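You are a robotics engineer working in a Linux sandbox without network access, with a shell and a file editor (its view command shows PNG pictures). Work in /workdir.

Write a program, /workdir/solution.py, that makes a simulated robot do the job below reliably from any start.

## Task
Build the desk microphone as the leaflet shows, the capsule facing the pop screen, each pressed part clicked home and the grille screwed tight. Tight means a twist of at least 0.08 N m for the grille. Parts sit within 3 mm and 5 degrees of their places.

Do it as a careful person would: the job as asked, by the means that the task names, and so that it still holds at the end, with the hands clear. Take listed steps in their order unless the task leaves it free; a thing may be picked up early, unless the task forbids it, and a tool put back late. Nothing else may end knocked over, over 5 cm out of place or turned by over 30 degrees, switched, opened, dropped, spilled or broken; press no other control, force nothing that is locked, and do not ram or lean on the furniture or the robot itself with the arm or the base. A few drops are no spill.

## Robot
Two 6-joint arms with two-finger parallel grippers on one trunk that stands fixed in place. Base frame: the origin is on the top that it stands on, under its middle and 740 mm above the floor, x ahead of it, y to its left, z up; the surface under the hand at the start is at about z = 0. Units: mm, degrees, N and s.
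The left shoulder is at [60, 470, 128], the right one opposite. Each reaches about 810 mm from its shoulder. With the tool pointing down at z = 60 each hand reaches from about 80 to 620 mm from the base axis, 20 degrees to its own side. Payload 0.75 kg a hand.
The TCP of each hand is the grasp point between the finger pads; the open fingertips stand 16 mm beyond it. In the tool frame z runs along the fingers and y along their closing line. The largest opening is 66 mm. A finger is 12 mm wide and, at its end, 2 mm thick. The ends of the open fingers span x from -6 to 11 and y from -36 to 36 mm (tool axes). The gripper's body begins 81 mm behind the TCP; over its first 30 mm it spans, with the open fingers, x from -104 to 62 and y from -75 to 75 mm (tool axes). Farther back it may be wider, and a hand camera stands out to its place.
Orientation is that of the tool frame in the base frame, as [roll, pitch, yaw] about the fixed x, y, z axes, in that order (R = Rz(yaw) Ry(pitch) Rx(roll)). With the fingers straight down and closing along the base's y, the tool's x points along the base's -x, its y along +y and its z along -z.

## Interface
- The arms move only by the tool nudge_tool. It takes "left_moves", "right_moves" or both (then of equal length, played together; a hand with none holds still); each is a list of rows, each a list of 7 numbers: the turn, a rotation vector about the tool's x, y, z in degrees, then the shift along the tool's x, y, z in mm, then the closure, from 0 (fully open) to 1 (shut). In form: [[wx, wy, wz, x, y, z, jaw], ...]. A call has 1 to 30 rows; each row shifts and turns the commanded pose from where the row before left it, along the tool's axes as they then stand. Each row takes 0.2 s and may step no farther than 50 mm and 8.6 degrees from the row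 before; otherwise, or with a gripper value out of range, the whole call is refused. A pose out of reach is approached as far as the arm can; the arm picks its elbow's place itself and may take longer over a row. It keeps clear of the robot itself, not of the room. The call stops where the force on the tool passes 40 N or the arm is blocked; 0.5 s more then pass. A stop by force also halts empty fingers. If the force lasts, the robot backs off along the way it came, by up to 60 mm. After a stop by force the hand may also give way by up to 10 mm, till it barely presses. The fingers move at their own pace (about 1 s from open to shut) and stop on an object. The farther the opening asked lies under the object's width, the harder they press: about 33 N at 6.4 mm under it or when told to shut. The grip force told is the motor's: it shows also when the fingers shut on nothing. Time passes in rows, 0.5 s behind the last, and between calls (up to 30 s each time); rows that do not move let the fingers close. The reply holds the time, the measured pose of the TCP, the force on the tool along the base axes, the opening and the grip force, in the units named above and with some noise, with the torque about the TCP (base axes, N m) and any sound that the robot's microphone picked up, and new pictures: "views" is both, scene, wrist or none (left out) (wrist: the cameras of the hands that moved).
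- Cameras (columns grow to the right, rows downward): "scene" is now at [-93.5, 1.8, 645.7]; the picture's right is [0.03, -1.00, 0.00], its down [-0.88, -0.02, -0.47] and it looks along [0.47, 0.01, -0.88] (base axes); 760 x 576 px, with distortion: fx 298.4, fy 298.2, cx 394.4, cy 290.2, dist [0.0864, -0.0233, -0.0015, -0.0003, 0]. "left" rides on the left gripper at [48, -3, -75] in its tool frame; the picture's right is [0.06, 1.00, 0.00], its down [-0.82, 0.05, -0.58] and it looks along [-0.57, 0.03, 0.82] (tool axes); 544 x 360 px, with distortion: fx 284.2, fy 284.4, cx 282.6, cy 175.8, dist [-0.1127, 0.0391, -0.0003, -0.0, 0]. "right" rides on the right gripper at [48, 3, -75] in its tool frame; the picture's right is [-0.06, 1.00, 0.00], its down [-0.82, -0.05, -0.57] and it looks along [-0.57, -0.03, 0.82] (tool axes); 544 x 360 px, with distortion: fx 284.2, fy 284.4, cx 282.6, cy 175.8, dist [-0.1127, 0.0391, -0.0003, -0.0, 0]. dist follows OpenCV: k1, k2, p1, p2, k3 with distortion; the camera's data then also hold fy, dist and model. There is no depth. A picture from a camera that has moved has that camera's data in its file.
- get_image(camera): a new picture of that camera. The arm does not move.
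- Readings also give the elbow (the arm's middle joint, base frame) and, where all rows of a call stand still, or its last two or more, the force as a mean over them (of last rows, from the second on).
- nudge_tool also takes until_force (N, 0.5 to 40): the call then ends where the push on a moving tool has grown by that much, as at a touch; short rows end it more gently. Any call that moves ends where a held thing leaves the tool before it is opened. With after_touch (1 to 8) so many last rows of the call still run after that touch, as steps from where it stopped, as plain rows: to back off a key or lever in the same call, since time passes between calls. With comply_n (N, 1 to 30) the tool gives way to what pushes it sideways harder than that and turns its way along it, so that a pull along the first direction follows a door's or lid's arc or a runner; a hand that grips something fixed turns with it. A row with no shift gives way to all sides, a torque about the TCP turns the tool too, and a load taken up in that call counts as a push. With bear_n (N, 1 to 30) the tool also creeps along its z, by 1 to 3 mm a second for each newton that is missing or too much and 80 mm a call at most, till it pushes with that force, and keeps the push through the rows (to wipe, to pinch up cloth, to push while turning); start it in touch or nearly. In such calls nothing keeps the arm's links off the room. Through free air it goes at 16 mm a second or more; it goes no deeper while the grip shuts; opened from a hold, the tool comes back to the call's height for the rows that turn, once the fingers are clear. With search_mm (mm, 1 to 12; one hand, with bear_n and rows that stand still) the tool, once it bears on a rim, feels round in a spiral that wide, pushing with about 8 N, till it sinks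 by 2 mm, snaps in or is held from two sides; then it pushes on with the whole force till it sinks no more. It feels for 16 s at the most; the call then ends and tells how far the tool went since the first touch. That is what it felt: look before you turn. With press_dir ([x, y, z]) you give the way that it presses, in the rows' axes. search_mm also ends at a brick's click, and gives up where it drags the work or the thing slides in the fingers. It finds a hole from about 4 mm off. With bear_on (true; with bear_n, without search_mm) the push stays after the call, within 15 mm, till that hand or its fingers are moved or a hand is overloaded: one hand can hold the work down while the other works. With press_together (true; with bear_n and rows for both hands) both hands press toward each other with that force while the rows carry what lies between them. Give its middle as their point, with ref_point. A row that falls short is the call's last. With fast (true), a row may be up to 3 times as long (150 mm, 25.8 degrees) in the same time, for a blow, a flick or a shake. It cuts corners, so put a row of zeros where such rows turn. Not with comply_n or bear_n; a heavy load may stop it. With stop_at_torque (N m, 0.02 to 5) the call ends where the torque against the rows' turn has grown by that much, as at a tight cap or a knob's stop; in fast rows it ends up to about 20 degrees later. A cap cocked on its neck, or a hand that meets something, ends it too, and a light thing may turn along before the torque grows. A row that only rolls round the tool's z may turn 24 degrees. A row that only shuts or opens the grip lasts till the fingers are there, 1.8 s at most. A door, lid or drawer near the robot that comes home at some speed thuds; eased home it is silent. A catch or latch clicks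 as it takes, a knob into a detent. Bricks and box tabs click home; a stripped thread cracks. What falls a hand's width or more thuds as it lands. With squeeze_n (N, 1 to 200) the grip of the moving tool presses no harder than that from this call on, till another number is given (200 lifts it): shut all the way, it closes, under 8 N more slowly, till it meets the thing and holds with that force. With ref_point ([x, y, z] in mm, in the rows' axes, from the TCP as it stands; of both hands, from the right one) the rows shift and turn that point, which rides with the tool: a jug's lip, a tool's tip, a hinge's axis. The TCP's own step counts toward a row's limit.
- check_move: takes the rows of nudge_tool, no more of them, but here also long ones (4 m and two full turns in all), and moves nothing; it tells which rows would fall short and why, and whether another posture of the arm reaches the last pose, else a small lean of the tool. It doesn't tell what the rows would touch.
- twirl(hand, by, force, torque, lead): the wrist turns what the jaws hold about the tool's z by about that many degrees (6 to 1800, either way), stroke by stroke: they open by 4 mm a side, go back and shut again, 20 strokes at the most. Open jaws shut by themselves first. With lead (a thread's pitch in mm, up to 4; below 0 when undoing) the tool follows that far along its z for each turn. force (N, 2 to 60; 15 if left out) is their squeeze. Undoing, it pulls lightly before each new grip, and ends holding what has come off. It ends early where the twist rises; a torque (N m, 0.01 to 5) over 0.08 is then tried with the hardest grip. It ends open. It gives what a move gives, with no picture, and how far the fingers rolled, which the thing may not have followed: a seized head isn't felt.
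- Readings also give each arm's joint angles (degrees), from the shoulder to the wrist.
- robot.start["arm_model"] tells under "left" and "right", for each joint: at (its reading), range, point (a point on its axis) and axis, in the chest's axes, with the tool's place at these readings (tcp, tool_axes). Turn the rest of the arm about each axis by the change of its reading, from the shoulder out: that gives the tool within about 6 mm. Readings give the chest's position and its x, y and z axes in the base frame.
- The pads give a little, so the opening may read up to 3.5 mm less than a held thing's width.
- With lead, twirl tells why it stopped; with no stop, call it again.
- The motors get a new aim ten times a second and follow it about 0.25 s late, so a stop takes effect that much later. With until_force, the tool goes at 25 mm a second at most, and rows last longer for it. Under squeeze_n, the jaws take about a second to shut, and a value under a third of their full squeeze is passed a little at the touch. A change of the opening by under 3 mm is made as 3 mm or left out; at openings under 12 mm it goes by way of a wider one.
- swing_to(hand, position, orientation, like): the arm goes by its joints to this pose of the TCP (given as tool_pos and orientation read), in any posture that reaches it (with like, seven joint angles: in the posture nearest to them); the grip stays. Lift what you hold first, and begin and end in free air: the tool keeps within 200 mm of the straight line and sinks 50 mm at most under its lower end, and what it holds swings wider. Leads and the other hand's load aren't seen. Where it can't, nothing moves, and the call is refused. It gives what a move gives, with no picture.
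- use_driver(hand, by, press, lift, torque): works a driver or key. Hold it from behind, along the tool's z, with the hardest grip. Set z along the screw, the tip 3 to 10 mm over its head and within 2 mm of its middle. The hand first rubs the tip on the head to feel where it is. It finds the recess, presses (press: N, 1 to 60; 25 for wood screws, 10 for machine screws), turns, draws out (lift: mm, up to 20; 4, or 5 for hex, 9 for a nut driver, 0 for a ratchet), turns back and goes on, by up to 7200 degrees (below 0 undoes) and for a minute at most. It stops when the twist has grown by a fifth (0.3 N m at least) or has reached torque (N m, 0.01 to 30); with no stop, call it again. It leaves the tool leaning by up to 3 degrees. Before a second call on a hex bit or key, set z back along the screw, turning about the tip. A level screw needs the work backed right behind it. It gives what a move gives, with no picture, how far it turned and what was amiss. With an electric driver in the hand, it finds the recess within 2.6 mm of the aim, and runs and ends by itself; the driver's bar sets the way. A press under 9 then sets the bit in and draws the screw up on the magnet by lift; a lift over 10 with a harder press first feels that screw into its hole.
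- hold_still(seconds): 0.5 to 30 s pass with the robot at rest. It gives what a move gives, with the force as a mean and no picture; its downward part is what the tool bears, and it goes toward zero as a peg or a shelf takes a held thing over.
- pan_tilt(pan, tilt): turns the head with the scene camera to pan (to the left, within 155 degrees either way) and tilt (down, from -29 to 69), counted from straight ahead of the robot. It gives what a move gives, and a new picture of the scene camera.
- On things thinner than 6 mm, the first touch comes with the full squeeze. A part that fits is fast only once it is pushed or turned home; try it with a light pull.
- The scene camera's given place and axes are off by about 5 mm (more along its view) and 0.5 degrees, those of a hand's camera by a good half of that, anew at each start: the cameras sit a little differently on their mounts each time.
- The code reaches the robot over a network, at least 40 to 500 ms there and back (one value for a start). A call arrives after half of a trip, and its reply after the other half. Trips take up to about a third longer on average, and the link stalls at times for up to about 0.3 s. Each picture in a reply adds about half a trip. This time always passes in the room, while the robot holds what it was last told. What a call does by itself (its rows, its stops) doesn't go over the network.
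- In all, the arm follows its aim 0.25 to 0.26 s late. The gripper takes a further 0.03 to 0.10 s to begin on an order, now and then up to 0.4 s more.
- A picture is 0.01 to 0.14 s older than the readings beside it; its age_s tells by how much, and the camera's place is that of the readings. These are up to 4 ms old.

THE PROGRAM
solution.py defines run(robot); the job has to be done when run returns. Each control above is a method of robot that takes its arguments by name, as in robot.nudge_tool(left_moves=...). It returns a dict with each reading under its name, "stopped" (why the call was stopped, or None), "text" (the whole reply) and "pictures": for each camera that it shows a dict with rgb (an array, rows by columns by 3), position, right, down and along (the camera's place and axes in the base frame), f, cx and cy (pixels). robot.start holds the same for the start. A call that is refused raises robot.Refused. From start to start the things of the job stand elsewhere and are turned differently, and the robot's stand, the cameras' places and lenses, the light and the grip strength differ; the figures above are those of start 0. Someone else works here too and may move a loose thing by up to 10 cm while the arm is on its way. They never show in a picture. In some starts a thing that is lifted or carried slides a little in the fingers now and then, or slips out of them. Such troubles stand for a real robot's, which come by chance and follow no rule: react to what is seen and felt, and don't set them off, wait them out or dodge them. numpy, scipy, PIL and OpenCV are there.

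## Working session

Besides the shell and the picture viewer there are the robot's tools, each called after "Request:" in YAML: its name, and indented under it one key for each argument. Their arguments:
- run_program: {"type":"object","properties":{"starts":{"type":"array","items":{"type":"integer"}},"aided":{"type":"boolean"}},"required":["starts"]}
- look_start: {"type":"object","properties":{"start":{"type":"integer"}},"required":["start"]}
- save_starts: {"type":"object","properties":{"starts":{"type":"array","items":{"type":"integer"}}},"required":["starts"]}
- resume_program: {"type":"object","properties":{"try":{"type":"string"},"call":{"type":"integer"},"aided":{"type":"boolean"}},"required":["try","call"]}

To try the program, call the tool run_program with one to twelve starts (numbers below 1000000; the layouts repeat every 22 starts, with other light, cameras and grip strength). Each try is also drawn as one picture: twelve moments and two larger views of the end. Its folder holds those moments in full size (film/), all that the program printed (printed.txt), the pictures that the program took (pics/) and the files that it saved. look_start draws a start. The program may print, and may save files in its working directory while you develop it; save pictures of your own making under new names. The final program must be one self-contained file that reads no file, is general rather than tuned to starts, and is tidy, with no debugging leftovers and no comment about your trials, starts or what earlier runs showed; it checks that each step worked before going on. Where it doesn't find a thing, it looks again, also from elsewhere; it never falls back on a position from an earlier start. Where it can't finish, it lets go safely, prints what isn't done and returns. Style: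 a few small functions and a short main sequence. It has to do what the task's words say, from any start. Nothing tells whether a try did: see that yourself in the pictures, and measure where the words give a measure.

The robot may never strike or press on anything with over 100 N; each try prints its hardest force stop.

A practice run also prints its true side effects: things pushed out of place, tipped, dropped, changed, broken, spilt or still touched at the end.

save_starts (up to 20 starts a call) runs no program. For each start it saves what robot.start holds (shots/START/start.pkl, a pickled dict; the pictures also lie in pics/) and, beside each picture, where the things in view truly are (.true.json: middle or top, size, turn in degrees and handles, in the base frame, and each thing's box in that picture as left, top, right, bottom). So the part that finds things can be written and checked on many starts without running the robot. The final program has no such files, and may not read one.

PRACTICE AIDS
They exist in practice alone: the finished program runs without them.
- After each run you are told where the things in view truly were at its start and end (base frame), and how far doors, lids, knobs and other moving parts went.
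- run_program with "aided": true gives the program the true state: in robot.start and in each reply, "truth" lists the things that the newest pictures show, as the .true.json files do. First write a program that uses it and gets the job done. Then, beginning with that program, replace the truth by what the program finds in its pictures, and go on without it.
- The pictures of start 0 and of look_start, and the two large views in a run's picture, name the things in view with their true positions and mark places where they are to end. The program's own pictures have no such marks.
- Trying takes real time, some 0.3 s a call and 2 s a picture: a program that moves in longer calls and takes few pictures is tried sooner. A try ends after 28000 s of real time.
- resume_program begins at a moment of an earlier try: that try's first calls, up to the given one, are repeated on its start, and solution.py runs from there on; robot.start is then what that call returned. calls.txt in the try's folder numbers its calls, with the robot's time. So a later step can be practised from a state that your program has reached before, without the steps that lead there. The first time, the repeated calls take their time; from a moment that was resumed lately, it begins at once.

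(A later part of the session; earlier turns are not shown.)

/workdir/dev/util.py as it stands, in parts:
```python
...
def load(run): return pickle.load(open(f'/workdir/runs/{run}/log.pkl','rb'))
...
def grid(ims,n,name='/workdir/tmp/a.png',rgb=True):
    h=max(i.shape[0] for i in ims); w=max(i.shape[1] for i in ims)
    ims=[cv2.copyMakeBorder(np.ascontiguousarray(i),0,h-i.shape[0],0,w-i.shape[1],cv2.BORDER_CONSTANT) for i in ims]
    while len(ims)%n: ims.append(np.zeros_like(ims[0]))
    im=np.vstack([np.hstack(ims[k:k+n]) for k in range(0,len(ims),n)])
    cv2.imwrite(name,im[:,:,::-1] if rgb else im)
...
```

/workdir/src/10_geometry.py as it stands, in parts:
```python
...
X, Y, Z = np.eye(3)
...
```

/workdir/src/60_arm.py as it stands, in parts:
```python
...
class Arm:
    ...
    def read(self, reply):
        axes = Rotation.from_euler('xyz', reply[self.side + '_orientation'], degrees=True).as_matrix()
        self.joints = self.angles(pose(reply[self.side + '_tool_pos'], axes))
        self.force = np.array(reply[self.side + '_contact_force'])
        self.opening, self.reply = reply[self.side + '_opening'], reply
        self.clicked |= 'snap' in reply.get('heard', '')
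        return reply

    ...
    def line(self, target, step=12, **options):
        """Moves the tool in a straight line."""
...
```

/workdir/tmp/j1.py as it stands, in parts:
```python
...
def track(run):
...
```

```bash
cd /workdir; cat src/70_bench.py src/80_plans.py src/85_steps.py
```

```text
# ---------------------------------------------------------------- the bench

POLE = [Solid(116, 0, 14), Solid(92, 0, 82), Solid(44, 0, 700, shift(12) @ turn(Y, -15))]
BASE = [Solid(210, 0, 80), Solid(140, 80, 160)]


class Bench:
    """The two arms and all that stands between them."""

    def __init__(self, robot):
        self.robot, self.belief = robot, Belief()
        self.arms = [Arm(robot, side, self.belief) for side in ('left', 'right')]
        self.foot, self.rack, self.leaflet, self.parts = make_foot(), make_rack(), make_leaflet(), make_parts()
        self.standing = []

    def put(self, thing, rest, spot, sigma):
        """Notes that a thing stands at a spot: x, y, yaw and, unless it lies flat on the table, lift and lean."""
        thing.rest, thing.spot = rest, self.belief.unknown([*spot, 0, 0, 0][:6], [*sigma, 0, 0, 0][:6])
        if thing not in self.standing:
            self.standing.append(thing)

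    def leave(self, thing, T):
        """Notes that a thing was let go at T."""
        middle = apply(T, thing.points()).mean(0)
        self.put(thing, shift(*-middle) @ T, [*middle[:2], 0, middle[2]], [1.5, 1.5, 1.5, 1.5, 2, 2])

    def other(self, arm):
        return self.arms[arm is self.arms[0]]

    def fixed(self):
        return POLE + [solid for arm in self.arms for solid in moved(BASE, shift(*arm.shoulder[:2]))]

    def solids(self, skip=()):
        return [solid for thing in self.standing if thing not in skip
                for solid in moved(thing.shape, thing.pose()) if not solid.mark]

    # keeping clear

    def clearance(self, arm, joints, opening, load=np.zeros((0, 3)), skip=(), tips=0):
        """The smallest gap between the arm and the things, for each of the postures.

        The fingertips and the load count as that much farther from the table as tips says.
        """
        centres, radii = arm.balls(joints, opening, load)
        gap = centres[..., 2] + tips * (radii < 12)
        for solid in self.fixed() + self.solids(skip):
            gap = np.minimum(gap, solid.distance(centres))
        return (gap - radii).min(-1)

    def apart(self, arm, joints, opening, load=np.zeros((0, 3))):
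        """The smallest gap between the arm in these postures and the other one as it stands."""
        other = self.other(arm)
        (a, ra), (b, rb) = arm.balls(joints, opening, load), other.balls(other.joints, other.opening)
        return (np.linalg.norm(a[..., None, :] - b, axis=-1) - ra[:, None] - rb).min((-1, -2))

    def route(self, arm, goal, margin=25):
        """A path of joint angles to the goal that keeps clear, by way of raised postures where needed."""
        load = apply(arm.held, arm.load.points()) if arm.load else np.zeros((0, 3))

        def gaps(path):
            return np.minimum(self.clearance(arm, path, arm.opening, load), self.apart(arm, path, arm.opening, load))

        ends = np.array([arm.joints, goal])
        tight, checked, refusals = np.minimum(gaps(ends) - 1.5, margin), {}, 0

        def free(a, b):
            key = a.tobytes() + b.tobytes()
            if key not in checked:
                path = np.linspace(a, b, int(abs(b - a).max() / 1.5) + 2)
                away = np.linalg.norm(arm.tool(path)[:, None, :3, 3] - arm.tool(ends)[:, :3, 3], axis=-1)
                checked[key] = (gaps(path) >= np.minimum((tight + 0.15 * away).min(1), margin)).all()
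            return checked[key]

        raises = np.array([[0, a, b, 0, -a - b, 0] for a in (0, -5, -12, -22, -36, -50) for b in (0, -10, -25, -45, 15, 35)])
        vias = [[end] + [q for q in (end + raises[1:]).clip(LOWEST + 5, HIGHEST - 5) if np.isfinite(arm.strain(q))] for end in ends]
        ways = [np.array([ends[0], a, b, goal]) for a, b in itertools.product(*vias)]
        for way in sorted(ways, key=lambda w: np.linalg.norm(np.diff(w, axis=0), axis=1).sum()):
            if free(*way[:2]) and free(*way[2:]) and free(*way[1:3]):
                path = np.vstack([arm.pace(a, b) for a, b in zip(way, way[1:]) if (a != b).any()])
                if not arm.barred(path):
                    return path
                refusals += 1
                if refusals > 12:
                    break
        if margin > 8:
            return self.route(arm, goal, margin / 2)
        raise Trouble(f'the {arm.side} arm finds no clear way')

    def park(self, arm):
        if abs(arm.joints - PARKED)[:3].max() > 15:
            arm.follow(self.route(arm, PARKED))

    def go(self, arm, target, margin=25):
        self.park(self.other(arm))
        arm.follow(self.route(arm, arm.solve(target), margin))

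    # looking

    def look(self, arm, thing, picture=None, needed=0.3):
        """Fits a standing thing in the hand's picture and learns from it; gives its pose, or None."""
        picture = picture or arm.picture()
        arm.offsets.loosen([0.03] * 6)
        unknowns = [arm.offsets, arm.flange, thing.spot]

        def model():
            return inv(arm.camera()) @ thing.pose()

        cover = moved(self.solids([thing]), inv(arm.camera()))
        cover += moved(arm.load.shape, inv(arm.mount) @ arm.held) if arm.load else []
        prior, _, covariance = self.belief.predict(model, unknowns)
        quality, seen, covariance = picture.fit(thing.shape, prior, covariance, cover)
        if quality < needed:
            return None
        self.belief.learn(model, unknowns, seen, covariance)
        return arm.camera() @ seen

    def viewpoints(self, arm, point, distance, slopes=(65, 80), margin=30):
        """Clear tool poses whose camera sees the point past the fingertips, the easiest first, with their costs."""
        sight = turn(Y, -16)[:3, 2] * distance + arm.mount[:3, 3]
        poses = np.array([pose(point) @ turn(Z, a) @ turn(Y, 106 + slope) @ pose(-sight)
                          for a in ANY_TURN for slope in slopes])
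        joints = arm.solve(poses)
        cost = arm.strain(joints) + abs(joints - arm.joints).max(-1) / 60
        cost += np.where(self.clearance(arm, joints, arm.opening) < margin, np.inf, 0)
        return [(cost[k], poses[k]) for k in np.argsort(cost) if np.isfinite(cost[k])]


# ---------------------------------------------------------------- choosing grasps

BACK_OFF = 45  # how far behind a grasp the hand stops to look
SPARE = 16  # how much wider than a part the fingers open
HOVER = 18  # how far above everything a part is brought over its seat


def holds(bench, part, T, grasps, lift=25, support=None):
    """The ways to hold a part at T, coming from behind and going up by lift: {(arm, grasp): [(cost, tool), ...]}."""
    found = {}
    for arm, g in itertools.product(bench.arms, grasps):
        grasp, width, _ = [*part.grasps, *part.spare][g]
        if own_room(part, grasp, width) > 6:
            for tool in T @ turn(Z, part.turns) @ grasp:
                if tool[2, 2] < 0.1 and np.linalg.norm(tool[:3, 3] - HAND * tool[:3, 2] - arm.shoulder) < 610:
                    found.setdefault((arm, width), []).append((g, tool))
    ways = {}
    for (arm, width), options in found.items():
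        tools, opening = np.array([tool for _, tool in options]), min(width + SPARE, WIDEST)
        joints = arm.solve(np.array([tools, tools @ shift(z=-BACK_OFF), shift(z=lift) @ tools]))
        cost = arm.strain(joints).max(0) + np.where(np.ptp(joints, axis=0).max(-1) < 40, 0, np.inf)
        which = np.isfinite(cost)
        touch = bench.clearance(arm, joints[:, which], opening, skip=[part]).min(0)
        room = bench.clearance(arm, joints[:, which], opening, skip=[part, support], tips=20).min(0)
        cost[which] += np.where(touch > -0.5, 16 * np.maximum(1 - room / 22, 0) ** 3, np.inf)
        for k in np.argsort(cost)[:np.isfinite(cost).sum()]:
            ways.setdefault((arm, options[k][0]), []).append((cost[k], tools[k]))
    return ways


def own_room(part, grasp, width):
    """The gap between a part and the body of the hand that holds it."""
    return min((solid.distance(apply(grasp, HAND_BALLS[:, :3])) - HAND_BALLS[:, 3]).min() for solid in part.shape)


@dataclass
class Carry:
    cost: float
    arm: Arm
    start: np.ndarray  # the tool's pose at the pick
    goal: np.ndarray  # and where it lets go
    width: float
    tip: float = None  # how the part is to rest on the table; None: it goes to its seat


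def carries(part, starts, goals, tip=None):
    """The ways for one hand to get from the starts to the goals, the easiest first."""
    found = []
    for arm, g in starts.keys() & goals.keys():
        _, width, cost = [*part.grasps, *part.spare][g]
        for (a, start), (b, goal) in itertools.product(starts[arm, g][:4], goals[arm, g][:3]):
            swing = abs(arm.solve(start) - arm.solve(goal)).max() / 200
            found.append(Carry(cost * (tip is None) + a + b + swing, arm, start, goal, width, tip))
    return sorted(found, key=lambda carry: carry.cost)


def permitted(arm, tool):
    """Whether the robot lets the hand come to this pose, and a little beyond, without meeting its own body."""
    around = arm.solve(np.array([shift(x, y) @ tool for x, y in ((4, 0), (0, 4), (-4, 0), (0, -4))]))
    above = around[0] * [1, 0, 0, 1, 1, 1] + PARKED * [0, 1, 1, 0, 0, 0]
    path = np.vstack([np.linspace(arm.joints, above, 8)[1:], np.linspace(above, around[0], 6)[1:], around])
    return max(arm.barred(path), default=0) < 0.8


def first_permitted(ways):
    known = {}
    for way in ways[:60]:
        for tool in (way.start, way.goal):
            if (way.arm, tool.tobytes()) not in known:
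                known[way.arm, tool.tobytes()] = permitted(way.arm, tool)
            if not known[way.arm, tool.tobytes()]:
                break
        else:
            return way
    return None


def free_places(bench, part, tip):
    """Poses on the table, well clear of all else, where a part could be laid: the handiest first."""
    rest, solids = part.resting(tip), bench.fixed() + bench.solids([part])
    yaws = (0,) if tip in (0, 180) else range(0, 360, 30)
    spots = np.array(list(itertools.product(range(60, 361, 20), range(-320, 321, 20), [15])))
    room = np.min([solid.distance(spots) for solid in solids], 0)
    merit, places = np.minimum(room, 90) - np.linalg.norm(spots - [220, 0, 0], axis=1) / 8, []
    while len(places) < 8 * len(yaws) and merit.max() > -np.inf:
        spot = spots[merit.argmax()]
        merit[np.linalg.norm(spots - spot, axis=1) < 70] = -np.inf
        places += [shift(*spot[:2]) @ turn(Z, yaw) @ rest for yaw in yaws]
    return [T for T in places if min(solid.distance(apply(T, part.points())).min() for solid in solids) > 15]


def plan(bench, part):
    """The next carry: straight to the seat, else to a place on the table from which the seat is easier to reach."""
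    seating, every = range(len(part.grasps)), range(len(part.grasps) + len(part.spare))
    starts = holds(bench, part, part.pose(), every, support=bench.rack)
    seats = holds(bench, part, bench.foot.pose() @ part.seat, seating, part.depth + part.above + HOVER, bench.foot)
    best = first_permitted(carries(part, starts, seats)) if part.turn_shows(lean(part.pose())) else None
    if best and best.cost < 9:
        return best
    relays = []
    for tip in sorted(part.tips):
        for T in free_places(bench, part, tip):
            there = holds(bench, part, T, {g for _, g in [*starts, *seats]})
            onward = carries(part, there, seats) if part.turn_shows(tip) else []
            for way in carries(part, starts, there, tip)[:4]:
                way.cost += onward[0].cost + 4 if onward else 40 + tip
                relays.append(way)
        if relays and min(way.cost for way in relays) < 40:
            break
    best = first_permitted(sorted(relays + [best] * bool(best), key=lambda way: way.cost))
    if best is None:
        raise Trouble(f'no hand can take the {part.name} where it lies')
    return best


# ---------------------------------------------------------------- handling parts

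def calibrate(bench, arm):
    """Looks at the foot from three sides."""
    used = []
    for distance in (300, 240, 240):
        views = bench.viewpoints(arm, bench.foot.pose()[:3, 3] + 20 * Z, distance, (55, 70, 85), 45)
        used.append(min(views, key=lambda v: v[0] + sum(
            4 * max(0, 1 - np.linalg.norm(between(T, v[1])[:3]) / 80) for T in used))[1])
        bench.go(arm, used[-1], 45)
        bench.look(arm, bench.foot)


def inspect(bench, thing):
    """Takes a close look at a thing with the hand that gets there most easily."""
    middle = apply(thing.pose(), thing.points()).mean(0)
    views = [(cost + np.linalg.norm(middle - arm.shoulder) / 60, arm, T) for arm in bench.arms
             for cost, T in bench.viewpoints(arm, middle, 170 + np.ptp(thing.points()) / 2, (50, 65, 80), 25)[:3]]
    _, arm, T = min(views, key=lambda view: view[0])
    bench.go(arm, T)
    return bench.look(arm, thing)


def check_hold(bench, arm, picture, sigma=(0.3, 0.7, 0.3, 0.5, 0.2, 0.5)):
    """Fits the held part in the hand's picture, both as it was and as if it had slid in the fingers."""
    prior, cover = inv(arm.mount) @ arm.held, moved(bench.solids(), inv(arm.camera()))
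    A = np.column_stack([between(arm.held, shift(*PAD) @ twist(v) @ shift(*-PAD) @ arm.held) for v in np.eye(6)])
    stayed, slid = (picture.fit(arm.load.shape, prior, A * np.square(s) @ A.T, cover) for s in (sigma, (1, 5, 2, 3, 0.4, 3)))
    quality, seen, _ = slid if slid[0] > 1.1 * stayed[0] + 0.03 else stayed
    if quality > 0.2:
        arm.held = arm.mount @ seen


def pick(bench, part, way):
    arm, grasp = way.arm, inv(part.pose()) @ way.start
    bench.go(arm, way.start @ shift(z=-BACK_OFF))
    if bench.look(arm, part) is None:
        raise Trouble(f'the {part.name} is not where it was')
    tool = part.pose() @ grasp
    arm.jaw = max(1 - (way.width + SPARE) / WIDEST, 0)
    arm.line(tool @ shift(z=-12))
    arm.settle(tool @ shift(z=-10), tolerance=1.5, tries=2)
    arm.line(tool)
    arm.settle(tool, tolerance=0.8, tries=4)
    arm.relax()
    arm.grip(0, squeeze_n=part.squeeze)
    if not max(way.width - 5, 2) < arm.opening < way.width + 2.5:
        raise Trouble(f'the fingers missed the {part.name}')
    arm.load, arm.held = part, inv(arm.tool()) @ part.pose()
    arm.held = shift(y=-(arm.held @ grasp @ shift(*PAD))[1, 3]) @ arm.held
    bench.standing.remove(part)
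    check_hold(bench, arm, arm.picture(), (1, 0.7, 0.7, 1, 0.5, 0.7))
    arm.line(shift(z=25) @ arm.tool())


def let_go(bench, arm):
    """Opens the hand, backs off and notes where the part was left."""
    arm.relax()
    if arm.load:
        bench.leave(arm.load, arm.tool() @ arm.held)
    arm.load = None
    arm.grip(arm.opening + SPARE)
    arm.line(arm.tool() @ shift(z=-BACK_OFF))
    arm.grip(WIDEST)


def set_down(bench, part, way):
    """Lays the held part on the table."""
    arm, T = way.arm, way.goal @ inv(way.start) @ part.pose()
    bench.go(arm, shift(z=25) @ T @ inv(arm.held))
    check_hold(bench, arm, arm.picture())
    arm.line(shift(z=4) @ T @ inv(arm.held))
    arm.press(T @ inv(arm.held), arm.held[:3, 3], 0)
    let_go(bench, arm)
    rest = part.resting(way.tip)
    yaw = heading(T[:3, 2]) if 30 < way.tip < 150 else heading(T[:3, 1]) - 90
    bench.put(part, rest, [*(T[:2, 3] - (turn(Z, yaw) @ rest)[:2, 3]), yaw], [2, 2, 3])


def fit_on(bench, part, way):
    """Brings the held part over its seat, lowers it and presses it home."""
    arm = way.arm
    seat = min(part.seat @ turn(Z, part.turns),
               key=lambda T: np.linalg.norm(between(bench.foot.pose() @ T @ inv(arm.held), way.goal)[:3]))

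    def target(height=0):
        return shift(z=height) @ bench.foot.pose() @ seat @ inv(arm.held)

    def take_aim():
        picture = arm.picture()
        check_hold(bench, arm, picture)
        bench.look(arm, bench.foot, picture)
        return (arm.tool() @ arm.held - bench.foot.pose() @ seat)[2, 3]

    hover, arm.clicked = part.depth + part.above + HOVER, False
    bench.go(arm, target(hover))
    take_aim()
    arm.settle(target(hover - 6), arm.held[:3, 3], 1.5, 3)
    height = part.depth
    for _ in range(4):
        arm.line(target(height + 5), 8)
        take_aim()
        arm.settle(target(height + 2.5), arm.held[:3, 3], 0.4, 8)
        height = arm.press(target(), arm.held[:3, 3], 10)
        if height > 4 and not arm.clicked and part.name != 'grille':
            arm.feel_in(15)
        arm.relax()
        height = take_aim()
        if height < 4 or arm.clicked or part.name == 'grille':
            break
    if part.clicks and not arm.clicked:
        arm.press(target(), arm.held[:3, 3], 32, lowest=-5)
    part.home = arm.clicked
    let_go(bench, arm)
    bench.foot.spot.loosen([0.5, 0.5, 0.3, 0, 0, 0])
    bench.look(arm, bench.foot)


def screw_down(bench, part):
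    grip = Thing(part.name, part.shape, part.turns, grasps=[(shift(z=47) @ turn(Y, 180), 50, 0)])
    bench.standing.remove(part)
    tops = holds(bench, grip, bench.foot.pose() @ part.seat @ shift(z=5), [0], 0, bench.foot)
    bench.standing.append(part)
    way = first_permitted(carries(grip, tops, tops))
    arm = way.arm
    bench.go(arm, way.start @ shift(z=-BACK_OFF))
    bench.look(arm, bench.foot)
    tool = way.start @ twist(arm.flange.value)
    arm.line(tool)
    arm.settle(tool, tolerance=0.6)
    arm.relax()
    for _ in range(3):
        arm.read(bench.robot.twirl(hand=arm.side, by=720, force=25, torque=0.15, lead=1.0))
        say(arm.reply['text'], arm.reply['stopped'], REC.truth['grille'], REC.truth['microphone foot'])
    arm.slack = np.zeros(6)
    let_go(bench, arm)
```

```bash
cd /workdir; cat dev/harness.py dev/t3.py dev/build.sh dev/load.py dev/mock.py tmp/mockfix.py dev/presses.py dev/fits.py dev/util.py
```

```text
# ================================================================ development harness
import pickle, os, sys, time, traceback
sys.path.insert(0, '/workdir/dev')
from draw import draw
np.set_printoptions(precision=2, suppress=True, linewidth=220)
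TRUE = {'foot': 'microphone foot', 'rack': 'parts rack', 'leaflet': 'microphone leaflet'}
class Rec:
    def __init__(s, robot):
        s._r = robot; s.start = robot.start; s.Refused = robot.Refused; s.n = 0; s.t = robot.start['time']; s.truth = {}; s.note(robot.start); s.log = []; s.last=robot.start
    def note(s, r):
        for t in r.get('truth') or []: s.truth[t['name']] = t
    def __getattr__(s, n):
        if n.startswith('__'): raise AttributeError(n)
        f = getattr(s._r, n)
        def g(**k):
            r = f(**k); s.n += 1; s.t = r.get('time', s.t); s.note(r); s.last=r
            s.log.append((n, k, {a: b for a, b in r.items() if a != 'pictures'}))
            for key in ('sound', 'sounds', 'heard'):
                if r.get(key): say('   SOUND', r[key])
            return r
        return g
REC = None; FITS = []
LOGF = None
def say(*a):
    global LOGF
    LOGF = LOGF or open('dev.txt', 'w')
    print(f'[{REC.n} {REC.t:.0f}]' if REC else '', *a, file=LOGF, flush=True)
_fit = Picture.fit
def fit(self, shape, prior, covariance, cover=(), **k):
    t = time.process_time(); out = _fit(self, shape, prior, covariance, cover, **k)
    fr = sys._getframe(1); th = fr.f_locals.get('thing') or fr.f_locals.get('part'); name = getattr(th, 'name', '?')
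    say(f'  fit{len(FITS)} {fr.f_code.co_name} {name} q={out[0]:.2f} d', between(prior, out[1]), 'prior', np.sqrt(np.diag(covariance)).round(1), f'{time.process_time()-t:.1f}s')
    im = draw(self, [(shape, out[1], cover)], size=400, pad=20)
    cv2.putText(im, f'{len(FITS)} {name} {out[0]:.2f}', (4, 16), 0, .55, (255, 255, 0), 1, cv2.LINE_AA)
    os.makedirs('fits', exist_ok=True); cv2.imwrite(f'fits/{len(FITS):03d}.jpg', im[..., ::-1])
    FITS.append(dict(name=name, fn=fr.f_code.co_name, png=cv2.imencode('.png', self.rgb)[1], free=np.packbits(self.free), lens=self.lens, dist=self.distortion, camera=self.camera,
                     prior=prior, cov=covariance, out=out, cover=[(c.round,c.half,c.frame,c.bore,c.mark) for c in cover], n=REC.n))
    return out
Picture.fit = fit
def true_spot(thing):
    t = REC.truth[TRUE.get(thing.name, thing.name)]
    return np.array([*t['centre'][:2], t['yaw']])
def usual(th): return shift(z=6.2) if th.name in ('circuit board', 'pop screen') else th.resting(th.tips[0])
def true_survey(bench, err=3):
    rng = np.random.default_rng(1)
    for lay in pickle.load(open('/workdir/dev/layouts.pkl', 'rb')):
        if all(np.abs(np.array(lay[n]['centre']) - t['centre']).max() < 3 for n, t in REC.truth.items() if n in lay):
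            for n in lay: REC.truth.setdefault(n, lay[n])
    for th in [bench.foot, bench.rack, bench.leaflet, *bench.parts]:
        if TRUE.get(th.name, th.name) in REC.truth:
            bench.put(th, usual(th), true_spot(th) + rng.normal(0, err, 3) * [1, 1, .5], [6, 6, 3 if len(th.turns) < 3 or th.name == 'grille' else 0.01])
def wrap(main):
    def run(robot):
        global REC
        REC = Rec(robot)
        try: main(REC)
        except Exception: say(traceback.format_exc()); print(traceback.format_exc()[-600:])
        pickle.dump(FITS, open('fits.pkl', 'wb')); pickle.dump(REC.log, open('calls.pkl', 'wb'))
        print('calls', REC.n, 'time', REC.t, 'cpu', round(time.process_time()))
    return run
Rec.__getstate__ = lambda s: {}
def traced(owner, name, after=None, before=None):
    f = owner[name] if isinstance(owner, dict) else getattr(owner, name)
    def g(*a, **k):
        if before: before(*a, **k)
        r = f(*a, **k)
        if after: after(r, *a, **k)
        return r
    if isinstance(owner, dict): owner[name] = g
    else: setattr(owner, name, g)
G = globals(); AIM = [None]
def _cmd(r, arm, commands, **k):
    extra = [l for l in arm.reply['text'].split('\n') if not re.match(r'(left_|right_|time|chest|head|left joints|right joints|truth)', l) and l.strip()]
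    if AIM[0] is not None:
        T, p = AIM[0]; say('     ', sys._getframe(2).f_code.co_name, 'off', apply(arm.tool(), [p])[0] - apply(T, [p])[0], 'rot', between(T, arm.tool())[:3].round(1), 'F', arm.force, 'op', arm.opening, *extra)
    elif extra and 'views' not in k: say('     ', *extra)
traced(Arm, 'command', _cmd)
def _aim(arm, T, p=PAD, *a, **k): AIM[0] = (T, p)
def _noaim(*a, **k): AIM[0] = None
traced(Arm, 'settle', _noaim, _aim); traced(Arm, 'press', _noaim, lambda arm, T, p, *a, **k: (_aim(arm, T, p), say('    press')))
traced(Arm, 'feel_in', None, lambda *a: say('    FEEL'))
traced(Arm, 'grip', lambda r, arm, o, **k: say('    grip', o, '->', arm.opening, arm.reply[arm.side + '_grasp_force']))
def show(w): return f'{w.cost:.1f} {w.arm.side} w{w.width} tip {w.tip} tilt {lean(w.start @ turn(X, 180)):.0f} {lean(w.goal @ turn(X, 180)):.0f} {w.arm.solve(w.start).round()} {w.arm.solve(w.goal).round()} to {w.goal[:3, 3].round()}'
traced(G, 'plan', lambda w, b, p: say('  plan', show(w)))
import glob
class Pk(pickle.Pickler):
    def persistent_id(s, o):
        if o is REC: return 'REC'
        if isinstance(o, type) and G.get(o.__name__) is o and o.__name__ != 'Rotation': return o.__name__
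class Up(pickle.Unpickler):
    def persistent_load(s, n): return G[n]
def checkpoint(bench, k):
    for arm in bench.arms: arm.reply = {a: b for a, b in arm.reply.items() if a != 'pictures'}
    with open(f'ck{k}.pkl', 'wb') as f: Pk(f).dump((bench, k, REC.n))
    say(f'==== {k} {bench.parts[min(k,10)].name}')
def restore(robot):
    """the newest checkpoint whose arms stand as the robot does now"""
    for path in sorted(glob.glob('/workdir/runs/*/ck*.pkl'), key=os.path.getmtime)[::-1][:400]:
        try: bench, k, n = Up(open(path, 'rb')).load()
        except Exception: continue
        if all(np.abs(np.array(a.reply[a.side + '_tool_pos']) - robot.start[a.side + '_tool_pos']).max() < 3 for a in bench.arms) and abs(max(a.reply['time'] for a in bench.arms) - robot.start['time']) < 3:
            robot.n = n; say('restored', path)
            for old, new in zip([bench.foot, *bench.parts], [make_foot(), *make_parts()]):
                if old in bench.parts[k:]:
                    for key, v in new.__dict__.items():
                        if key not in ('spot', 'rest', 'home'): setattr(old, key, v)
            return bench, k
    raise Exception('no checkpoint')
def refind(b, robot):
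    for a in b.arms: b.park(a)
    robot.get_image(camera='scene')
    for th in b.standing:
        if th.name in robot.truth and np.linalg.norm(true_spot(th)[:2]-th.spot.value[:2])>12: b.put(th, usual(th), true_spot(th), [6,6,3 if len(th.turns)<3 or th.name=='grille' else .01])
def add(b, part, robot):
    for attempt in range(5):
        try:
            if inspect(b, part) is None: raise Trouble('not where')
            way = plan(b, part); pick(b, part, way)
            if way.tip is not None: set_down(b, part, way); continue
            fit_on(b, part, way)
            say('seen', b.look(way.arm, part) is not None, between(b.foot.pose() @ part.seat, part.pose()), 'clicked', part.home)
            if part.name == 'grille': screw_down(b, part)
            b.standing.remove(part); b.foot.shape += moved(part.shape, part.seat)
            say('TRUTH', robot.truth[part.name])
            return
        except Trouble as t:
            say('TROUBLE', t)
            if 'not where' not in str(t):
                for a in b.arms: a.load = None; b.park(a)
                robot.get_image(camera='scene'); say('LANDED', robot.truth[part.name])
                raise
            refind(b, robot)
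def main(robot):
    if robot.start['time'] > 0: b, k0 = restore(robot)
    else:
        b = Bench(robot); true_survey(b); k0 = 0
        for arm in b.arms: arm.find_mount()
        for arm in b.arms: calibrate(b, arm)
    for k in range(k0, 11):
        checkpoint(b, k); add(b, b.parts[k], robot)
    for a in b.arms: b.park(a)
run = wrap(main)
#!/bin/bash
# build.sh [test file]: solution.py = sources + harness + test
cd /workdir; cat src/*.py > solution.py
if [ -n "$1" ]; then cat dev/harness.py "$1" >> solution.py; fi
python3 -m py_compile solution.py && wc -l solution.py
import sys,glob,pickle; sys.path.insert(0,'/workdir/dev')
from util import *
from mock import Mock
for f in sorted(glob.glob('/workdir/src/*.py')): exec(compile(open(f).read(),f,'exec'))
np.set_printoptions(precision=2, suppress=True, linewidth=200)
from draw import draw
LAY=pickle.load(open('/workdir/dev/layouts.pkl','rb'))
def repic(f):
    c=f['camera']; L=f['lens']
    p=Picture(dict(rgb=cv2.imdecode(f['png'],1),right=c[:3,0],down=c[:3,1],along=c[:3,2],position=c[:3,3],f=L[0,0],fy=L[1,1],cx=L[0,2],cy=L[1,2],dist=f['dist']))
    p.free=np.unpackbits(f['free'])[:p.free.size].reshape(p.free.shape); return p
def recover(f):
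    out=[]
    for rnd,half,frame,bore,mark in f['cover']:
        s=object.__new__(Solid); s.round,s.half,s.frame,s.bore,s.mark=rnd,half,frame,bore,mark; out.append(s)
    return out
def fits(*runs): return [f for r in runs for d in glob.glob(f'/workdir/runs/{r}*') for f in pickle.load(open(d+'/fits.pkl','rb'))]
from scipy.spatial import cKDTree
def bundle(make,d,F,fixed=(),its=6,cov=None,show=None):
    d=np.array(d,float); free=[k for k in range(len(d)) if k not in fixed]
    views=[[repic(f),f['out'][1],f['cov'] if cov is None else cov,f['prior'],recover(f)] for f in F]
    for it in range(its):
        A=np.eye(len(free))*.3; b=np.zeros(len(free)); Q=[]
        sh=make(*d); alt=[make(*(d+1e-3*np.eye(len(d))[k])) for k in free]
        for v in views:
            pic,T,C,P,cv=v
            q,T,_=pic.refine(sh,T,P,C,(4,3,2,1.5,1.2) if it in (0,2) else (2,1.5,1.2),cv); v[1]=T; Q.append(q)
            p,uv,n,w0=pic.trace(sh,T,cv)
            if len(p)<10 or q<.25: continue
            sp=1.5 if it>1 else 3
            off,st=pic.nearest_edges(uv,n,sp); w=w0*st/(1+(off/sp)**2)**2
            J=np.einsum('ni,nij->nj',n,pic.motion(T,p)); D=[]
            for a in alt:
                p2=outline(a,inv(T)[:3,3])[0]; dist,k=cKDTree(p2).query(p)
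                D.append(np.where(dist<.005,((pic.project(apply(T,p2[k]))-uv)*n).sum(1)/1e-3,0))
            D=np.array(D).T; Hi=inv(J.T*w@J+4*inv(C)); r=off-J@Hi@(J.T*w@off-4*inv(C)@between(P,T)); D2=D-J@Hi@(J.T*w@D)
            A+=D.T*w@D2; b+=D.T*w@r
        d[free]+=np.linalg.solve(A,b)
    import inspect
    print(', '.join(f'{n}={x:.2f}' for n,x in zip(inspect.signature(make).parameters,d)),'| q',np.mean(Q).round(2),np.min(Q).round(2))
    return [draw(v[0],[(make(*d),v[1],v[4])],size=330,pad=8) for v in views],d,views
import sys,os,pickle,glob,json,numpy as np
from scipy.spatial.transform import Rotation as R
class Mock:
    class Refused(Exception): pass
    def __init__(s,n):
        s.start=pickle.load(open(f'/workdir/shots/{n}/start.pkl','rb'))
        s.start['truth']=json.load(open(glob.glob(f'/workdir/shots/{n}/pics/*scene.true.json')[0]))['things']
        s.r=dict(s.start); s.r['stopped']=None; s.r['text']=''
    def nudge_tool(s,left_moves=None,right_moves=None,**k):
        for side,rows in (('left',left_moves),('right',right_moves)):
            if not rows: continue
            assert len(rows)<=30
            p=np.array(s.r[side+'_tool_pos'],float); A=R.from_euler('xyz',s.r[side+'_orientation'],degrees=True)
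            for r in rows:
                assert np.linalg.norm(r[:3])<=8.6 and np.linalg.norm(r[3:6])<=50,r
                p=p+A.apply(r[3:6]); A=A*R.from_rotvec(r[:3],degrees=True)
            s.r[side+'_tool_pos']=list(p); s.r[side+'_orientation']=list(A.as_euler('xyz',degrees=True)); s.r[side+'_opening']=66*(1-r[6]); s.r['time']+=.2*len(rows)+.7
        return dict(s.r)
    def check_move(s,**k): return {'text':'every row is in reach'}
    def twirl(s,**k): return dict(s.r)
    def get_image(s,camera): return dict(s.r)
if __name__=='__main__':
    os.makedirs('/workdir/tmp/mock',exist_ok=True); os.chdir('/workdir/tmp/mock')
    g={}; exec(compile(open('/workdir/solution.py').read(),'/workdir/solution.py','exec'),g); g['run'](Mock(int(sys.argv[1])))

Picture.refine=lambda s,shape,T,prior,cov,*a,**k:(0.7,prior,cov*.5)
Picture.slide=lambda s,shape,T,*a:(1,T)
_g=Arm.grip
def grip(s,o,**k):
    _g(s,o if o>0 else WID[0],**k)
Arm.grip=grip; WID=[0]
traced(G,'pick',None,lambda b,p,w:WID.__setitem__(0,w.width))
PLAY=PLAY*0
import sys,re,glob
for d in sorted(glob.glob(f'/workdir/runs/{sys.argv[1]}*')):
    print(d); out=[]
    for l in open(d+'/dev.txt'):
        m=re.search(r'==== \d+ (.*)',l)
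        if m: print(' '.join(out)); out=[m[1][:10].ljust(10)]
        m=re.search(r'press off \[(.*?)\].*F \[(.*?)\]',l)
        if m:
            o=[float(x) for x in m[1].split()]; F=[float(x) for x in m[2].split()]
            if F[2]>4 or 'snap' in l: out.append(f'{o[2]:.1f}/{F[2]:.0f}'+('*' if 'snap' in l else ''))
        m=re.search(r'grip 0 -> (\S+)',l)
        if m: out.append('op'+m[1])
        if 'TROUBLE' in l or 'LANDED' in l: out.append('<'+l.strip()[-100:]+'>')
        if 'FEEL' in l: out.append('FEEL')
    print(' '.join(out))
import sys,glob; sys.path.insert(0,'/workdir/dev')
from util import *
run=glob.glob(f'/workdir/runs/{sys.argv[1]}*')[0]; fs=sorted(glob.glob(run+'/fits/*.jpg'))
idx=eval(sys.argv[2]) if len(sys.argv)>2 else range(len(fs)); n=int(sys.argv[3]) if len(sys.argv)>3 else 6; sz=int(sys.argv[4]) if len(sys.argv)>4 else 270
ims=[cv2.imread(fs[k]) for k in idx if k<len(fs)]
grid([cv2.resize(i,None,fx=sz/400,fy=sz/400,interpolation=cv2.INTER_AREA) for i in ims],n,rgb=False)
import pickle,cv2,numpy as np
def load(run): return pickle.load(open(f'/workdir/runs/{run}/log.pkl','rb'))
def pics(L): return [(i,c,p,r) for i,(n,k,r) in enumerate(L) for c,p in (r.get('pictures') or {}).items()]
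def grid(ims,n,name='/workdir/tmp/a.png',rgb=True):
    h=max(i.shape[0] for i in ims); w=max(i.shape[1] for i in ims)
    ims=[cv2.copyMakeBorder(np.ascontiguousarray(i),0,h-i.shape[0],0,w-i.shape[1],cv2.BORDER_CONSTANT) for i in ims]
    while len(ims)%n: ims.append(np.zeros_like(ims[0]))
    im=np.vstack([np.hstack(ims[k:k+n]) for k in range(0,len(ims),n)])
    cv2.imwrite(name,im[:,:,::-1] if rgb else im)
def gam(im,g=0.6): return (255*(im/255.)**g).astype(np.uint8)
```

View /workdir/start0/pics/000_scene.png

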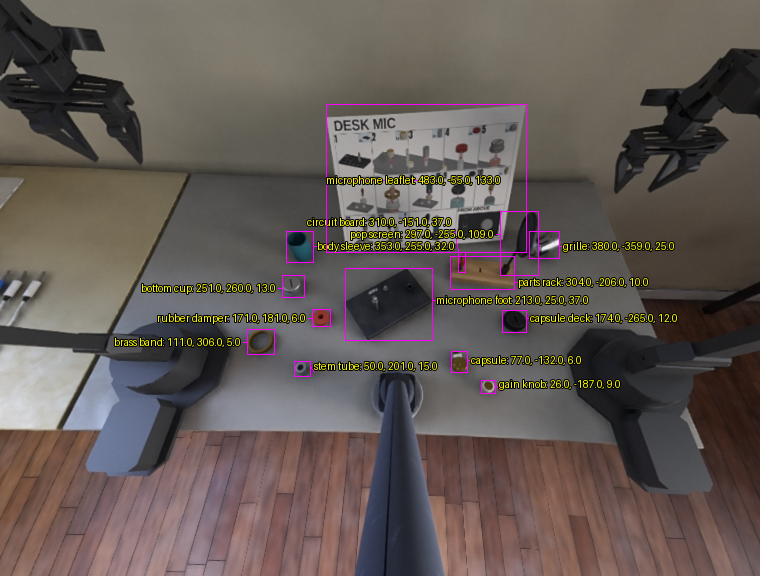

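```bash
cd /workdir; cat tmp/j1.py; echo ------; cat tmp/j3.py; echo -----; ls -la runs/016_start9 | head -40; head -5 runs/016_start9/calls.txt; cat dev/draw.py
```

```text
exec(open('/workdir/dev/load.py').read())
def track(run):
    L=pickle.load(open(f'/workdir/runs/{run}/calls.pkl','rb'))
    b=Bench(Mock(int(run.split('start')[1])%22)); out=[]
    cmd={a.side:a.links(a.joints)[1] for a in b.arms}
    for i,(n,k,r) in enumerate(L):
        if n!='nudge_tool': continue
        for a in b.arms:
            rows=k.get(a.side+'_moves')
            if not rows: continue
            q0=a.joints; c0=a.angles(cmd[a.side])
            for row in rows: cmd[a.side]=cmd[a.side]@twist(np.array(row[:6]))
            a.read(r); c=a.angles(cmd[a.side])
            if r['stopped']: cmd[a.side]=a.links(a.joints)[1]
            out.append((i+1,a.side,len(rows),q0,c0,c,a.joints,a.force))
    return out
if __name__=='__main__':
  for i,s,n,q0,c0,c,q,F in track('015_start2'):
    if 256<=i<=265: print(i,n,'dcmd',c-c0,'dq',q-q0,'slack',c-q)
------
__name__='x'
exec(open('/workdir/tmp/j1.py').read())
np.set_printoptions(formatter={'float':lambda x:f'{x:5.2f}'})
for run,lo,hi in (('016_start0',266,283),('016_start9',593,600)):
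  for i,s,n,q0,c0,c,q,F in track(run):
    if lo<=i<=hi: print(i,n,'dcmd',c-c0,'dq',q-q0,'slack',c-q)
-----
total 64172
drwxr-xr-x  5 agent agent     4096 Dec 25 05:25 .
drwxr-xr-x 32 agent agent     4096 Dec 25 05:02 ..
-rw-r--r--  1 agent agent  2614545 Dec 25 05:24 calls.pkl
-rw-r--r--  1 agent agent    15038 Jan  1  1970 calls.txt
-rw-r--r--  1 agent agent   631697 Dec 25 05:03 ck0.pkl
-rw-r--r--  1 agent agent   643095 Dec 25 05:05 ck1.pkl
-rw-r--r--  1 agent agent   822018 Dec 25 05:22 ck10.pkl
-rw-r--r--  1 agent agent   654797 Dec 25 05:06 ck2.pkl
-rw-r--r--  1 agent agent   666932 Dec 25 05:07 ck3.pkl
-rw-r--r--  1 agent agent   680433 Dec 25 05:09 ck4.pkl
-rw-r--r--  1 agent agent   694011 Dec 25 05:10 ck5.pkl
-rw-r--r--  1 agent agent   707843 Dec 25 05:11 ck6.pkl
-rw-r--r--  1 agent agent   722282 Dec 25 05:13 ck7.pkl
-rw-r--r--  1 agent agent   753143 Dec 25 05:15 ck8.pkl
-rw-r--r--  1 agent agent   804146 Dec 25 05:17 ck9.pkl
-rw-r--r--  1 agent agent    56174 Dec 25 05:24 dev.txt
drwxr-xr-x  2 agent agent     4096 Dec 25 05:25 film
-rw-r--r--  1 agent agent  1256864 Jan  1  1970 film.png
drwxr-xr-x  2 agent agent     4096 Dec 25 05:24 fits
-rw-r--r--  1 agent agent 53857901 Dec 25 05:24 fits.pkl
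drwxr-xr-x  2 agent agent    12288 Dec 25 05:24 pics
-rw-r--r--  1 agent agent       29 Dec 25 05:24 printed.txt
-rw-r--r--  1 agent agent    63081 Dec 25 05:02 solution.py
1 0.8 s check_move
2 4.1 s nudge_tool
3 4.4 s check_move
4 7.3 s nudge_tool
5 8.2 s nudge_tool
import cv2, numpy as np
def draw(pic, items, scale=2, pad=25, g=0.6, size=None, flip=True):
    im = (255 * (pic.rgb / 255.) ** g).astype(np.uint8)
    im = np.where(pic.free[..., None] > 0, im, im * [1, .8, .8]).astype(np.uint8)
    U=[pic.trace(*it)[1] for it in items]; A=np.concatenate(U+[np.zeros((0,2))]); H,W=im.shape[:2]
    if pad is None or len(A)<3: lo,hi=np.array([0,0]),np.array([W,H])
    else:
        c=(A.min(0)+A.max(0))/2; h=max((A.max(0)-A.min(0)).max()/2+pad,30)
        lo=np.maximum(c-h,0).astype(int); hi=np.minimum(c+h,[W,H]).astype(int)
    im=im[lo[1]:hi[1],lo[0]:hi[0]]
    if size: scale=size/max(im.shape[:2])
    im = cv2.resize(im, None, fx=scale, fy=scale, interpolation=cv2.INTER_CUBIC)
    for k, uv in enumerate(U):
        for a in (uv-lo + .5) * scale - .5:
            cv2.circle(im, tuple(int(x) for x in np.round(a * 16)), 14, [(0, 255, 0), (255, 0, 255), (255, 255, 0), (0, 255, 255)][k % 4], -1, cv2.LINE_AA, 4)
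    return np.ascontiguousarray(im[::-1,::-1]) if flip else im
```

```bash
cd /workdir; sed -n '/==== 7/,/==== 8/p' runs/016_start12/dev.txt | cut -c1-170 | head -90
```

```text
[371 530] ==== 7 capsule deck
[376 541]   fit111 look capsule deck q=0.56 d [ 0.01  0.01  0.06 -4.11  3.13  0.24] prior [0.2 0.2 3.  6.  6.1 1.1] 0.3s
[378 541]   plan 1.3 right w50 tip None tilt 15 15 [ 98. -21. 156. -18.  36.  47.] [ 79.  27.  66.   3.  75. -22.] to [142.  63. 160.]
[381 547]   fit112 look capsule deck q=0.56 d [-0.05 -0.03  0.38  0.38  0.08 -0.08] prior [0.2 0.2 2.9 0.6 0.6 0.8] 0.2s
[383 550]       follow off [ 1.19 -0.58 -0.49] rot [ 0.1  0.4 -0.3] F [-0.2 -0.7  1.5] op 65.7
[385 553]       follow off [-0.88  0.98  1.17] rot [-0.4 -0.8 -0.4] F [-0.3  2.4 -1.3] op 65.7
[386 554]       follow off [ 0.81 -4.42 -2.91] rot [ 0.7  1.4 -0.1] F [-0.3 -2.5 -0.3] op 65.7
[387 555]       follow off [-1.61  3.21  2.5 ] rot [-0.6 -1.   0.2] F [ 0.1  2.8 -1.4] op 65.7
[388 556]       follow off [ 0.95 -1.87 -2.57] rot [ 0.5  0.6 -0.2] F [-1.  -0.1  1.8] op 65.7
[390 560]     grip 0 -> 48.4 33.0
[391 561]   fit113 <genexpr> ? q=0.53 d [-0.02  0.04  0.01  0.07  0.48  0.23] prior [0.7 1.  0.7 0.5 1.  0.7] 0.2s
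[391 561]   fit114 <genexpr> ? q=0.54 d [-0.02  0.07 -0.03  0.06  0.47  0.26] prior [5.  1.1 2.  0.5 3.2 3. ] 0.3s
[395 568]   fit115 <genexpr> ? q=0.54 d [-0.    0.   -0.    0.01 -0.06 -0.11] prior [0.7 0.3 0.3 0.2 0.5 0.5] 0.2s
[395 568]   fit116 <genexpr> ? q=0.55 d [ 0.02 -0.01 -0.1   0.03 -0.01 -0.18] prior [5.  1.1 2.  0.5 3.2 3. ] 0.4s
[395 568]   fit117 look foot q=0.64 d [-0.06 -0.05  0.13  0.11  0.44 -0.05] prior [0.2 0.2 0.3 0.9 0.8 0.8] 0.6s
[396 571]       follow off [ 0.81  2.45 -4.16] rot [-0.3  0.3 -0.1] F [1.6 7.2 1. ] op 48.4
[397 572]       follow off [-1.05  1.46  0.77] rot [ 0.1 -0.1  0.2] F [1.4 6.5 1.3] op 48.4
[398 573]       follow off [-0.87 -0.72  0.06] rot [ 0.2 -0.1 -0.3] F [0.6 6.5 1. ] op 48.4
[400 576]   fit118 <genexpr> ? q=0.51 d [ 0.    0.01 -0.    0.02  0.   -0.03] prior [0.7 0.3 0.3 0.2 0.5 0.5] 0.2s
[400 576]   fit119 <genexpr> ? q=0.52 d [ 0.05  0.06 -0.08  0.03  0.03 -0.05] prior [5.  1.1 2.  0.5 3.2 3. ] 0.4s
[400 576]   fit120 look foot q=0.66 d [-0.04 -0.06  0.05 -0.01  0.08 -0.05] prior [0.2 0.2 0.2 0.5 0.5 0.6] 0.6s
[401 578]       follow off [0.02 0.56 0.83] rot [-0.2 -0.3  0.2] F [-0.1  0.1  0.2] op 48.4
[402 580]       follow off [-0.05 -0.25 -0.39] rot [-0.1  0.3 -0. ] F [-0.6 -4.3 -2.2] op 48.4
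[402 580]     press
[403 581]       press off [1.18 0.88 5.54] rot [ 0.2 -0.  -0. ] F [1.1 4.3 2.6] op 48.4
[404 582]       press off [1.15 1.03 5.6 ] rot [ 0.4 -0.4 -0.1] F [1.1 4.8 4. ] op 48.4
[405 583]       press off [1.18 0.93 5.59] rot [ 0.5 -0.4 -0.1] F [ 1.6  1.6 10.5] op 48.4
[405 583]     FEEL
[406 600]       the right tool went since the first touch: [-0.2, 0.7, -0.5]
[408 602]   fit121 <genexpr> ? q=0.48 d [ 0.05 -0.   -0.    0.01 -0.05  0.06] prior [0.7 0.3 0.3 0.2 0.5 0.5] 0.2s
[408 602]   fit122 <genexpr> ? q=0.48 d [-0.03 -0.   -0.05  0.03 -0.17  0.17] prior [5.  1.1 2.  0.5 3.2 3. ] 0.3s
[408 602]   fit123 look foot q=0.59 d [ 0.06  0.02 -0.05  0.03  0.09 -0.15] prior [0.2 0.2 0.2 0.5 0.5 0.6] 0.5s
[408 602]     press
[409 605]       press off [-0.46  0.65  1.48] rot [ 0.1 -0.4 -0.2] F [ 2.1  7.2 10.8] op 48.7
[410 606]       press off [-0.45  0.61  1.51] rot [ 0.2 -0.6  0.1] F [ 2.2  0.6 19.8] op 48.7
[411 607]       press off [-0.65  0.71  1.4 ] rot [ 0.2 -0.6  0.2] F [ 1.5 -1.9 19.5] op 48.7
[412 608]       press off [-0.55  0.61  1.4 ] rot [ 0.2 -0.6  0.2] F [ 0.9  1.3 28. ] op 48.7
[413 609]       press off [-0.55  0.61  1.31] rot [ 0.2 -0.6  0.1] F [ 2.2  6.  37.6] op 48.7
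[414 610]       press off [-0.45  0.38  1.19] rot [ 0.2 -0.5  0.1] F [ 1.8  2.8 38.8] op 48.7
[416 613]     grip 64.4 -> 64.5 0.0
[418 616]     grip 66 -> 64.5 0.2
[419 617]   fit124 look foot q=0.00 d [ 0. -0. -0.  0. -0.  0.] prior [0.2 0.2 0.4 0.8 0.8 0.6] 0.0s
[420 618]   fit125 look capsule deck q=0.08 d [ 0.4   0.05 -0.02 -0.03 -0.8  -0.47] prior [2.  2.  1.5 1.8 1.7 1.7] 0.2s
[420 618] seen False [  2.6    8.45 179.16  -0.62  -5.53  34.8 ] clicked False
[420 618] TRUTH {'name': 'capsule deck', 'centre': [142.0, 68.0, 153.0], 'size': [50.0, 50.0, 24.0], 'yaw': 5.0, 'tilt': 2, 'foot_top_z': [140.0, 166.0]}
[420 618] ==== 8 capsule
```

```bash
cd /workdir; cat > tmp/j4.py <<'E'
__name__='x'
exec(open('/workdir/tmp/j1.py').read())
import matplotlib; matplotlib.use('Agg'); import matplotlib.pyplot as plt
T=track('016_start9')
fig,ax=plt.subplots(6,2,figsize=(18,12))
for col,side in enumerate(('left','right')):
    D=[t for t in T if t[1]==side]
    for j in range(6):
        ax[j,col].scatter([t[0] for t in D],[(t[5]-t[6])[j] for t in D],c=[np.clip((t[6]-t[3])[j],-.5,.5) for t in D],s=10,cmap='coolwarm'); ax[j,col].grid()
plt.tight_layout(); plt.savefig('/workdir/tmp/a.png',dpi=80)
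E
python3 tmp/j4.py; python3 - <<'E'
import pickle
L=pickle.load(open('/workdir/runs/016_start9/calls.pkl','rb'))
print(L[100][0],L[100][1]); print(L[100][2]['text']); print(L[100][2].keys())
E
```

```text
nudge_tool {'left_moves': [[0.03780927481524571, 0.82578900213214, -0.09672108554184004, 1.8674543084322437, -2.887253404609183, 6.09028121112668, 1.0]]}
time: 154.7
left_tool_pos: [131.8, -54.2, 92.7]
left_orientation: [-179.9, 1.8, 96.0]
left_contact_force: [0.4, -0.2, 0.3]
left_moment: [-0.01, -0.04, 0.01]
left_opening: 20.5
left_grasp_force: 33.3
left_joint angles: [82.1, 36.4, 0.0, 61.6, 0.2, 80.3, -2.0]
left_elbow: [91.1, 246.0, 333.7]
right_tool_pos: [331.8, -474.7, 303.2]
right_orientation: [177.8, -0.7, 179.7]
right_contact_force: [0.6, 0.2, 0.3]
right_moment: [0.02, 0.0, -0.02]
right_opening: 66.0
right_grasp_force: 0.0
right_joint angles: [-2.6, -14.5, 0.0, 91.1, 2.2, 104.2, -1.8]
right_elbow: [42.0, -468.9, 433.2]
left joints allow a turn about the tool's z of: [170.0, -170.0]
chest position: [-0.1, -0.1, 127.9]
chest axes: [[1.0, 0.0, 0.0], [0.0, 1.0, 0.0], [0.0, 0.0, 1.0]]
head pan, tilt: [-9.3, 67.5]
dict_keys(['stopped', 'text', 'time', 'left_tool_pos', 'left_orientation', 'left_contact_force', 'left_moment', 'left_opening', 'left_grasp_force', 'left_joint angles', 'left_elbow', 'right_tool_pos', 'right_orientation', 'right_contact_force', 'right_moment', 'right_opening', 'right_grasp_force', 'right_joint angles', 'right_elbow', "left joints allow a turn about the tool's z of", 'chest position', 'chest axes', 'head pan, tilt', 'truth'])Traceback (most recent call last):
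  File "/workdir/tmp/j4.py", line 3, in <module>
    import matplotlib; matplotlib.use('Agg'); import matplotlib.pyplot as plt
    ^^^^^^^^^^^^^^^^^
ModuleNotFoundError: No module named 'matplotlib'
```

```bash
cd /workdir; cat > dev/plot.py <<'E'
import cv2, numpy as np
def scatter(x,y,c=None,w=800,h=200,ylim=None,xlim=None,title='',r=2):
    x,y=np.asarray(x,float),np.asarray(y,float); im=np.full((h,w,3),255,np.uint8)
    x0,x1=xlim or (x.min(),x.max()+1e-9); y0,y1=ylim or (y.min(),y.max()+1e-9)
    def ticks(a,b):
        s=10**np.floor(np.log10((b-a)/3)); s*= 5 if (b-a)/s>20 else 2 if (b-a)/s>10 else 1
        return np.arange(np.ceil(a/s)*s,b,s)
    X=lambda v:int(30+(v-x0)/(x1-x0)*(w-35)); Y=lambda v:int(h-12-(v-y0)/(y1-y0)*(h-16))
    for t in ticks(y0,y1): cv2.line(im,(30,Y(t)),(w,Y(t)),(120,)*3 if abs(t)<1e-9 else (220,)*3); cv2.putText(im,f'{t+0:.3g}' if abs(t)>1e-9 else '0',(0,Y(t)+3),0,.33,(0,0,0))
    for t in ticks(x0,x1): cv2.line(im,(X(t),0),(X(t),h-12),(120,)*3 if abs(t)<1e-9 else (220,)*3); cv2.putText(im,f'{t:.3g}' if abs(t)>1e-9 else '0',(X(t)-8,h-2),0,.33,(0,0,0))
    c=np.zeros(len(x)) if c is None else np.clip(c,-1,1)
    for a,b,k in zip(x,y,c): cv2.circle(im,(X(np.clip(a,x0,x1)),Y(np.clip(b,y0,y1))),r,(int(255*max(k,0)),int(160*(1-abs(k))),int(255*max(-k,0))),-1)
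    cv2.putText(im,title,(35,12),0,.45,(0,0,0)); return im
E
cat > tmp/j4.py <<'E'
__name__='x'
exec(open('/workdir/tmp/j1.py').read())
from plot import scatter
T=track('016_start9'); ims=[]
for j in range(6):
  for col,side in enumerate(('left','right')):
    D=[t for t in T if t[1]==side]
    ims.append(scatter([t[0] for t in D],[(t[5]-t[6])[j] for t in D],[2*(t[6]-t[3])[j] for t in D],h=160,title=f'{side} q{j+1}'))
grid(ims,2)
E
python3 tmp/j4.py
```

```text
(no output)
```

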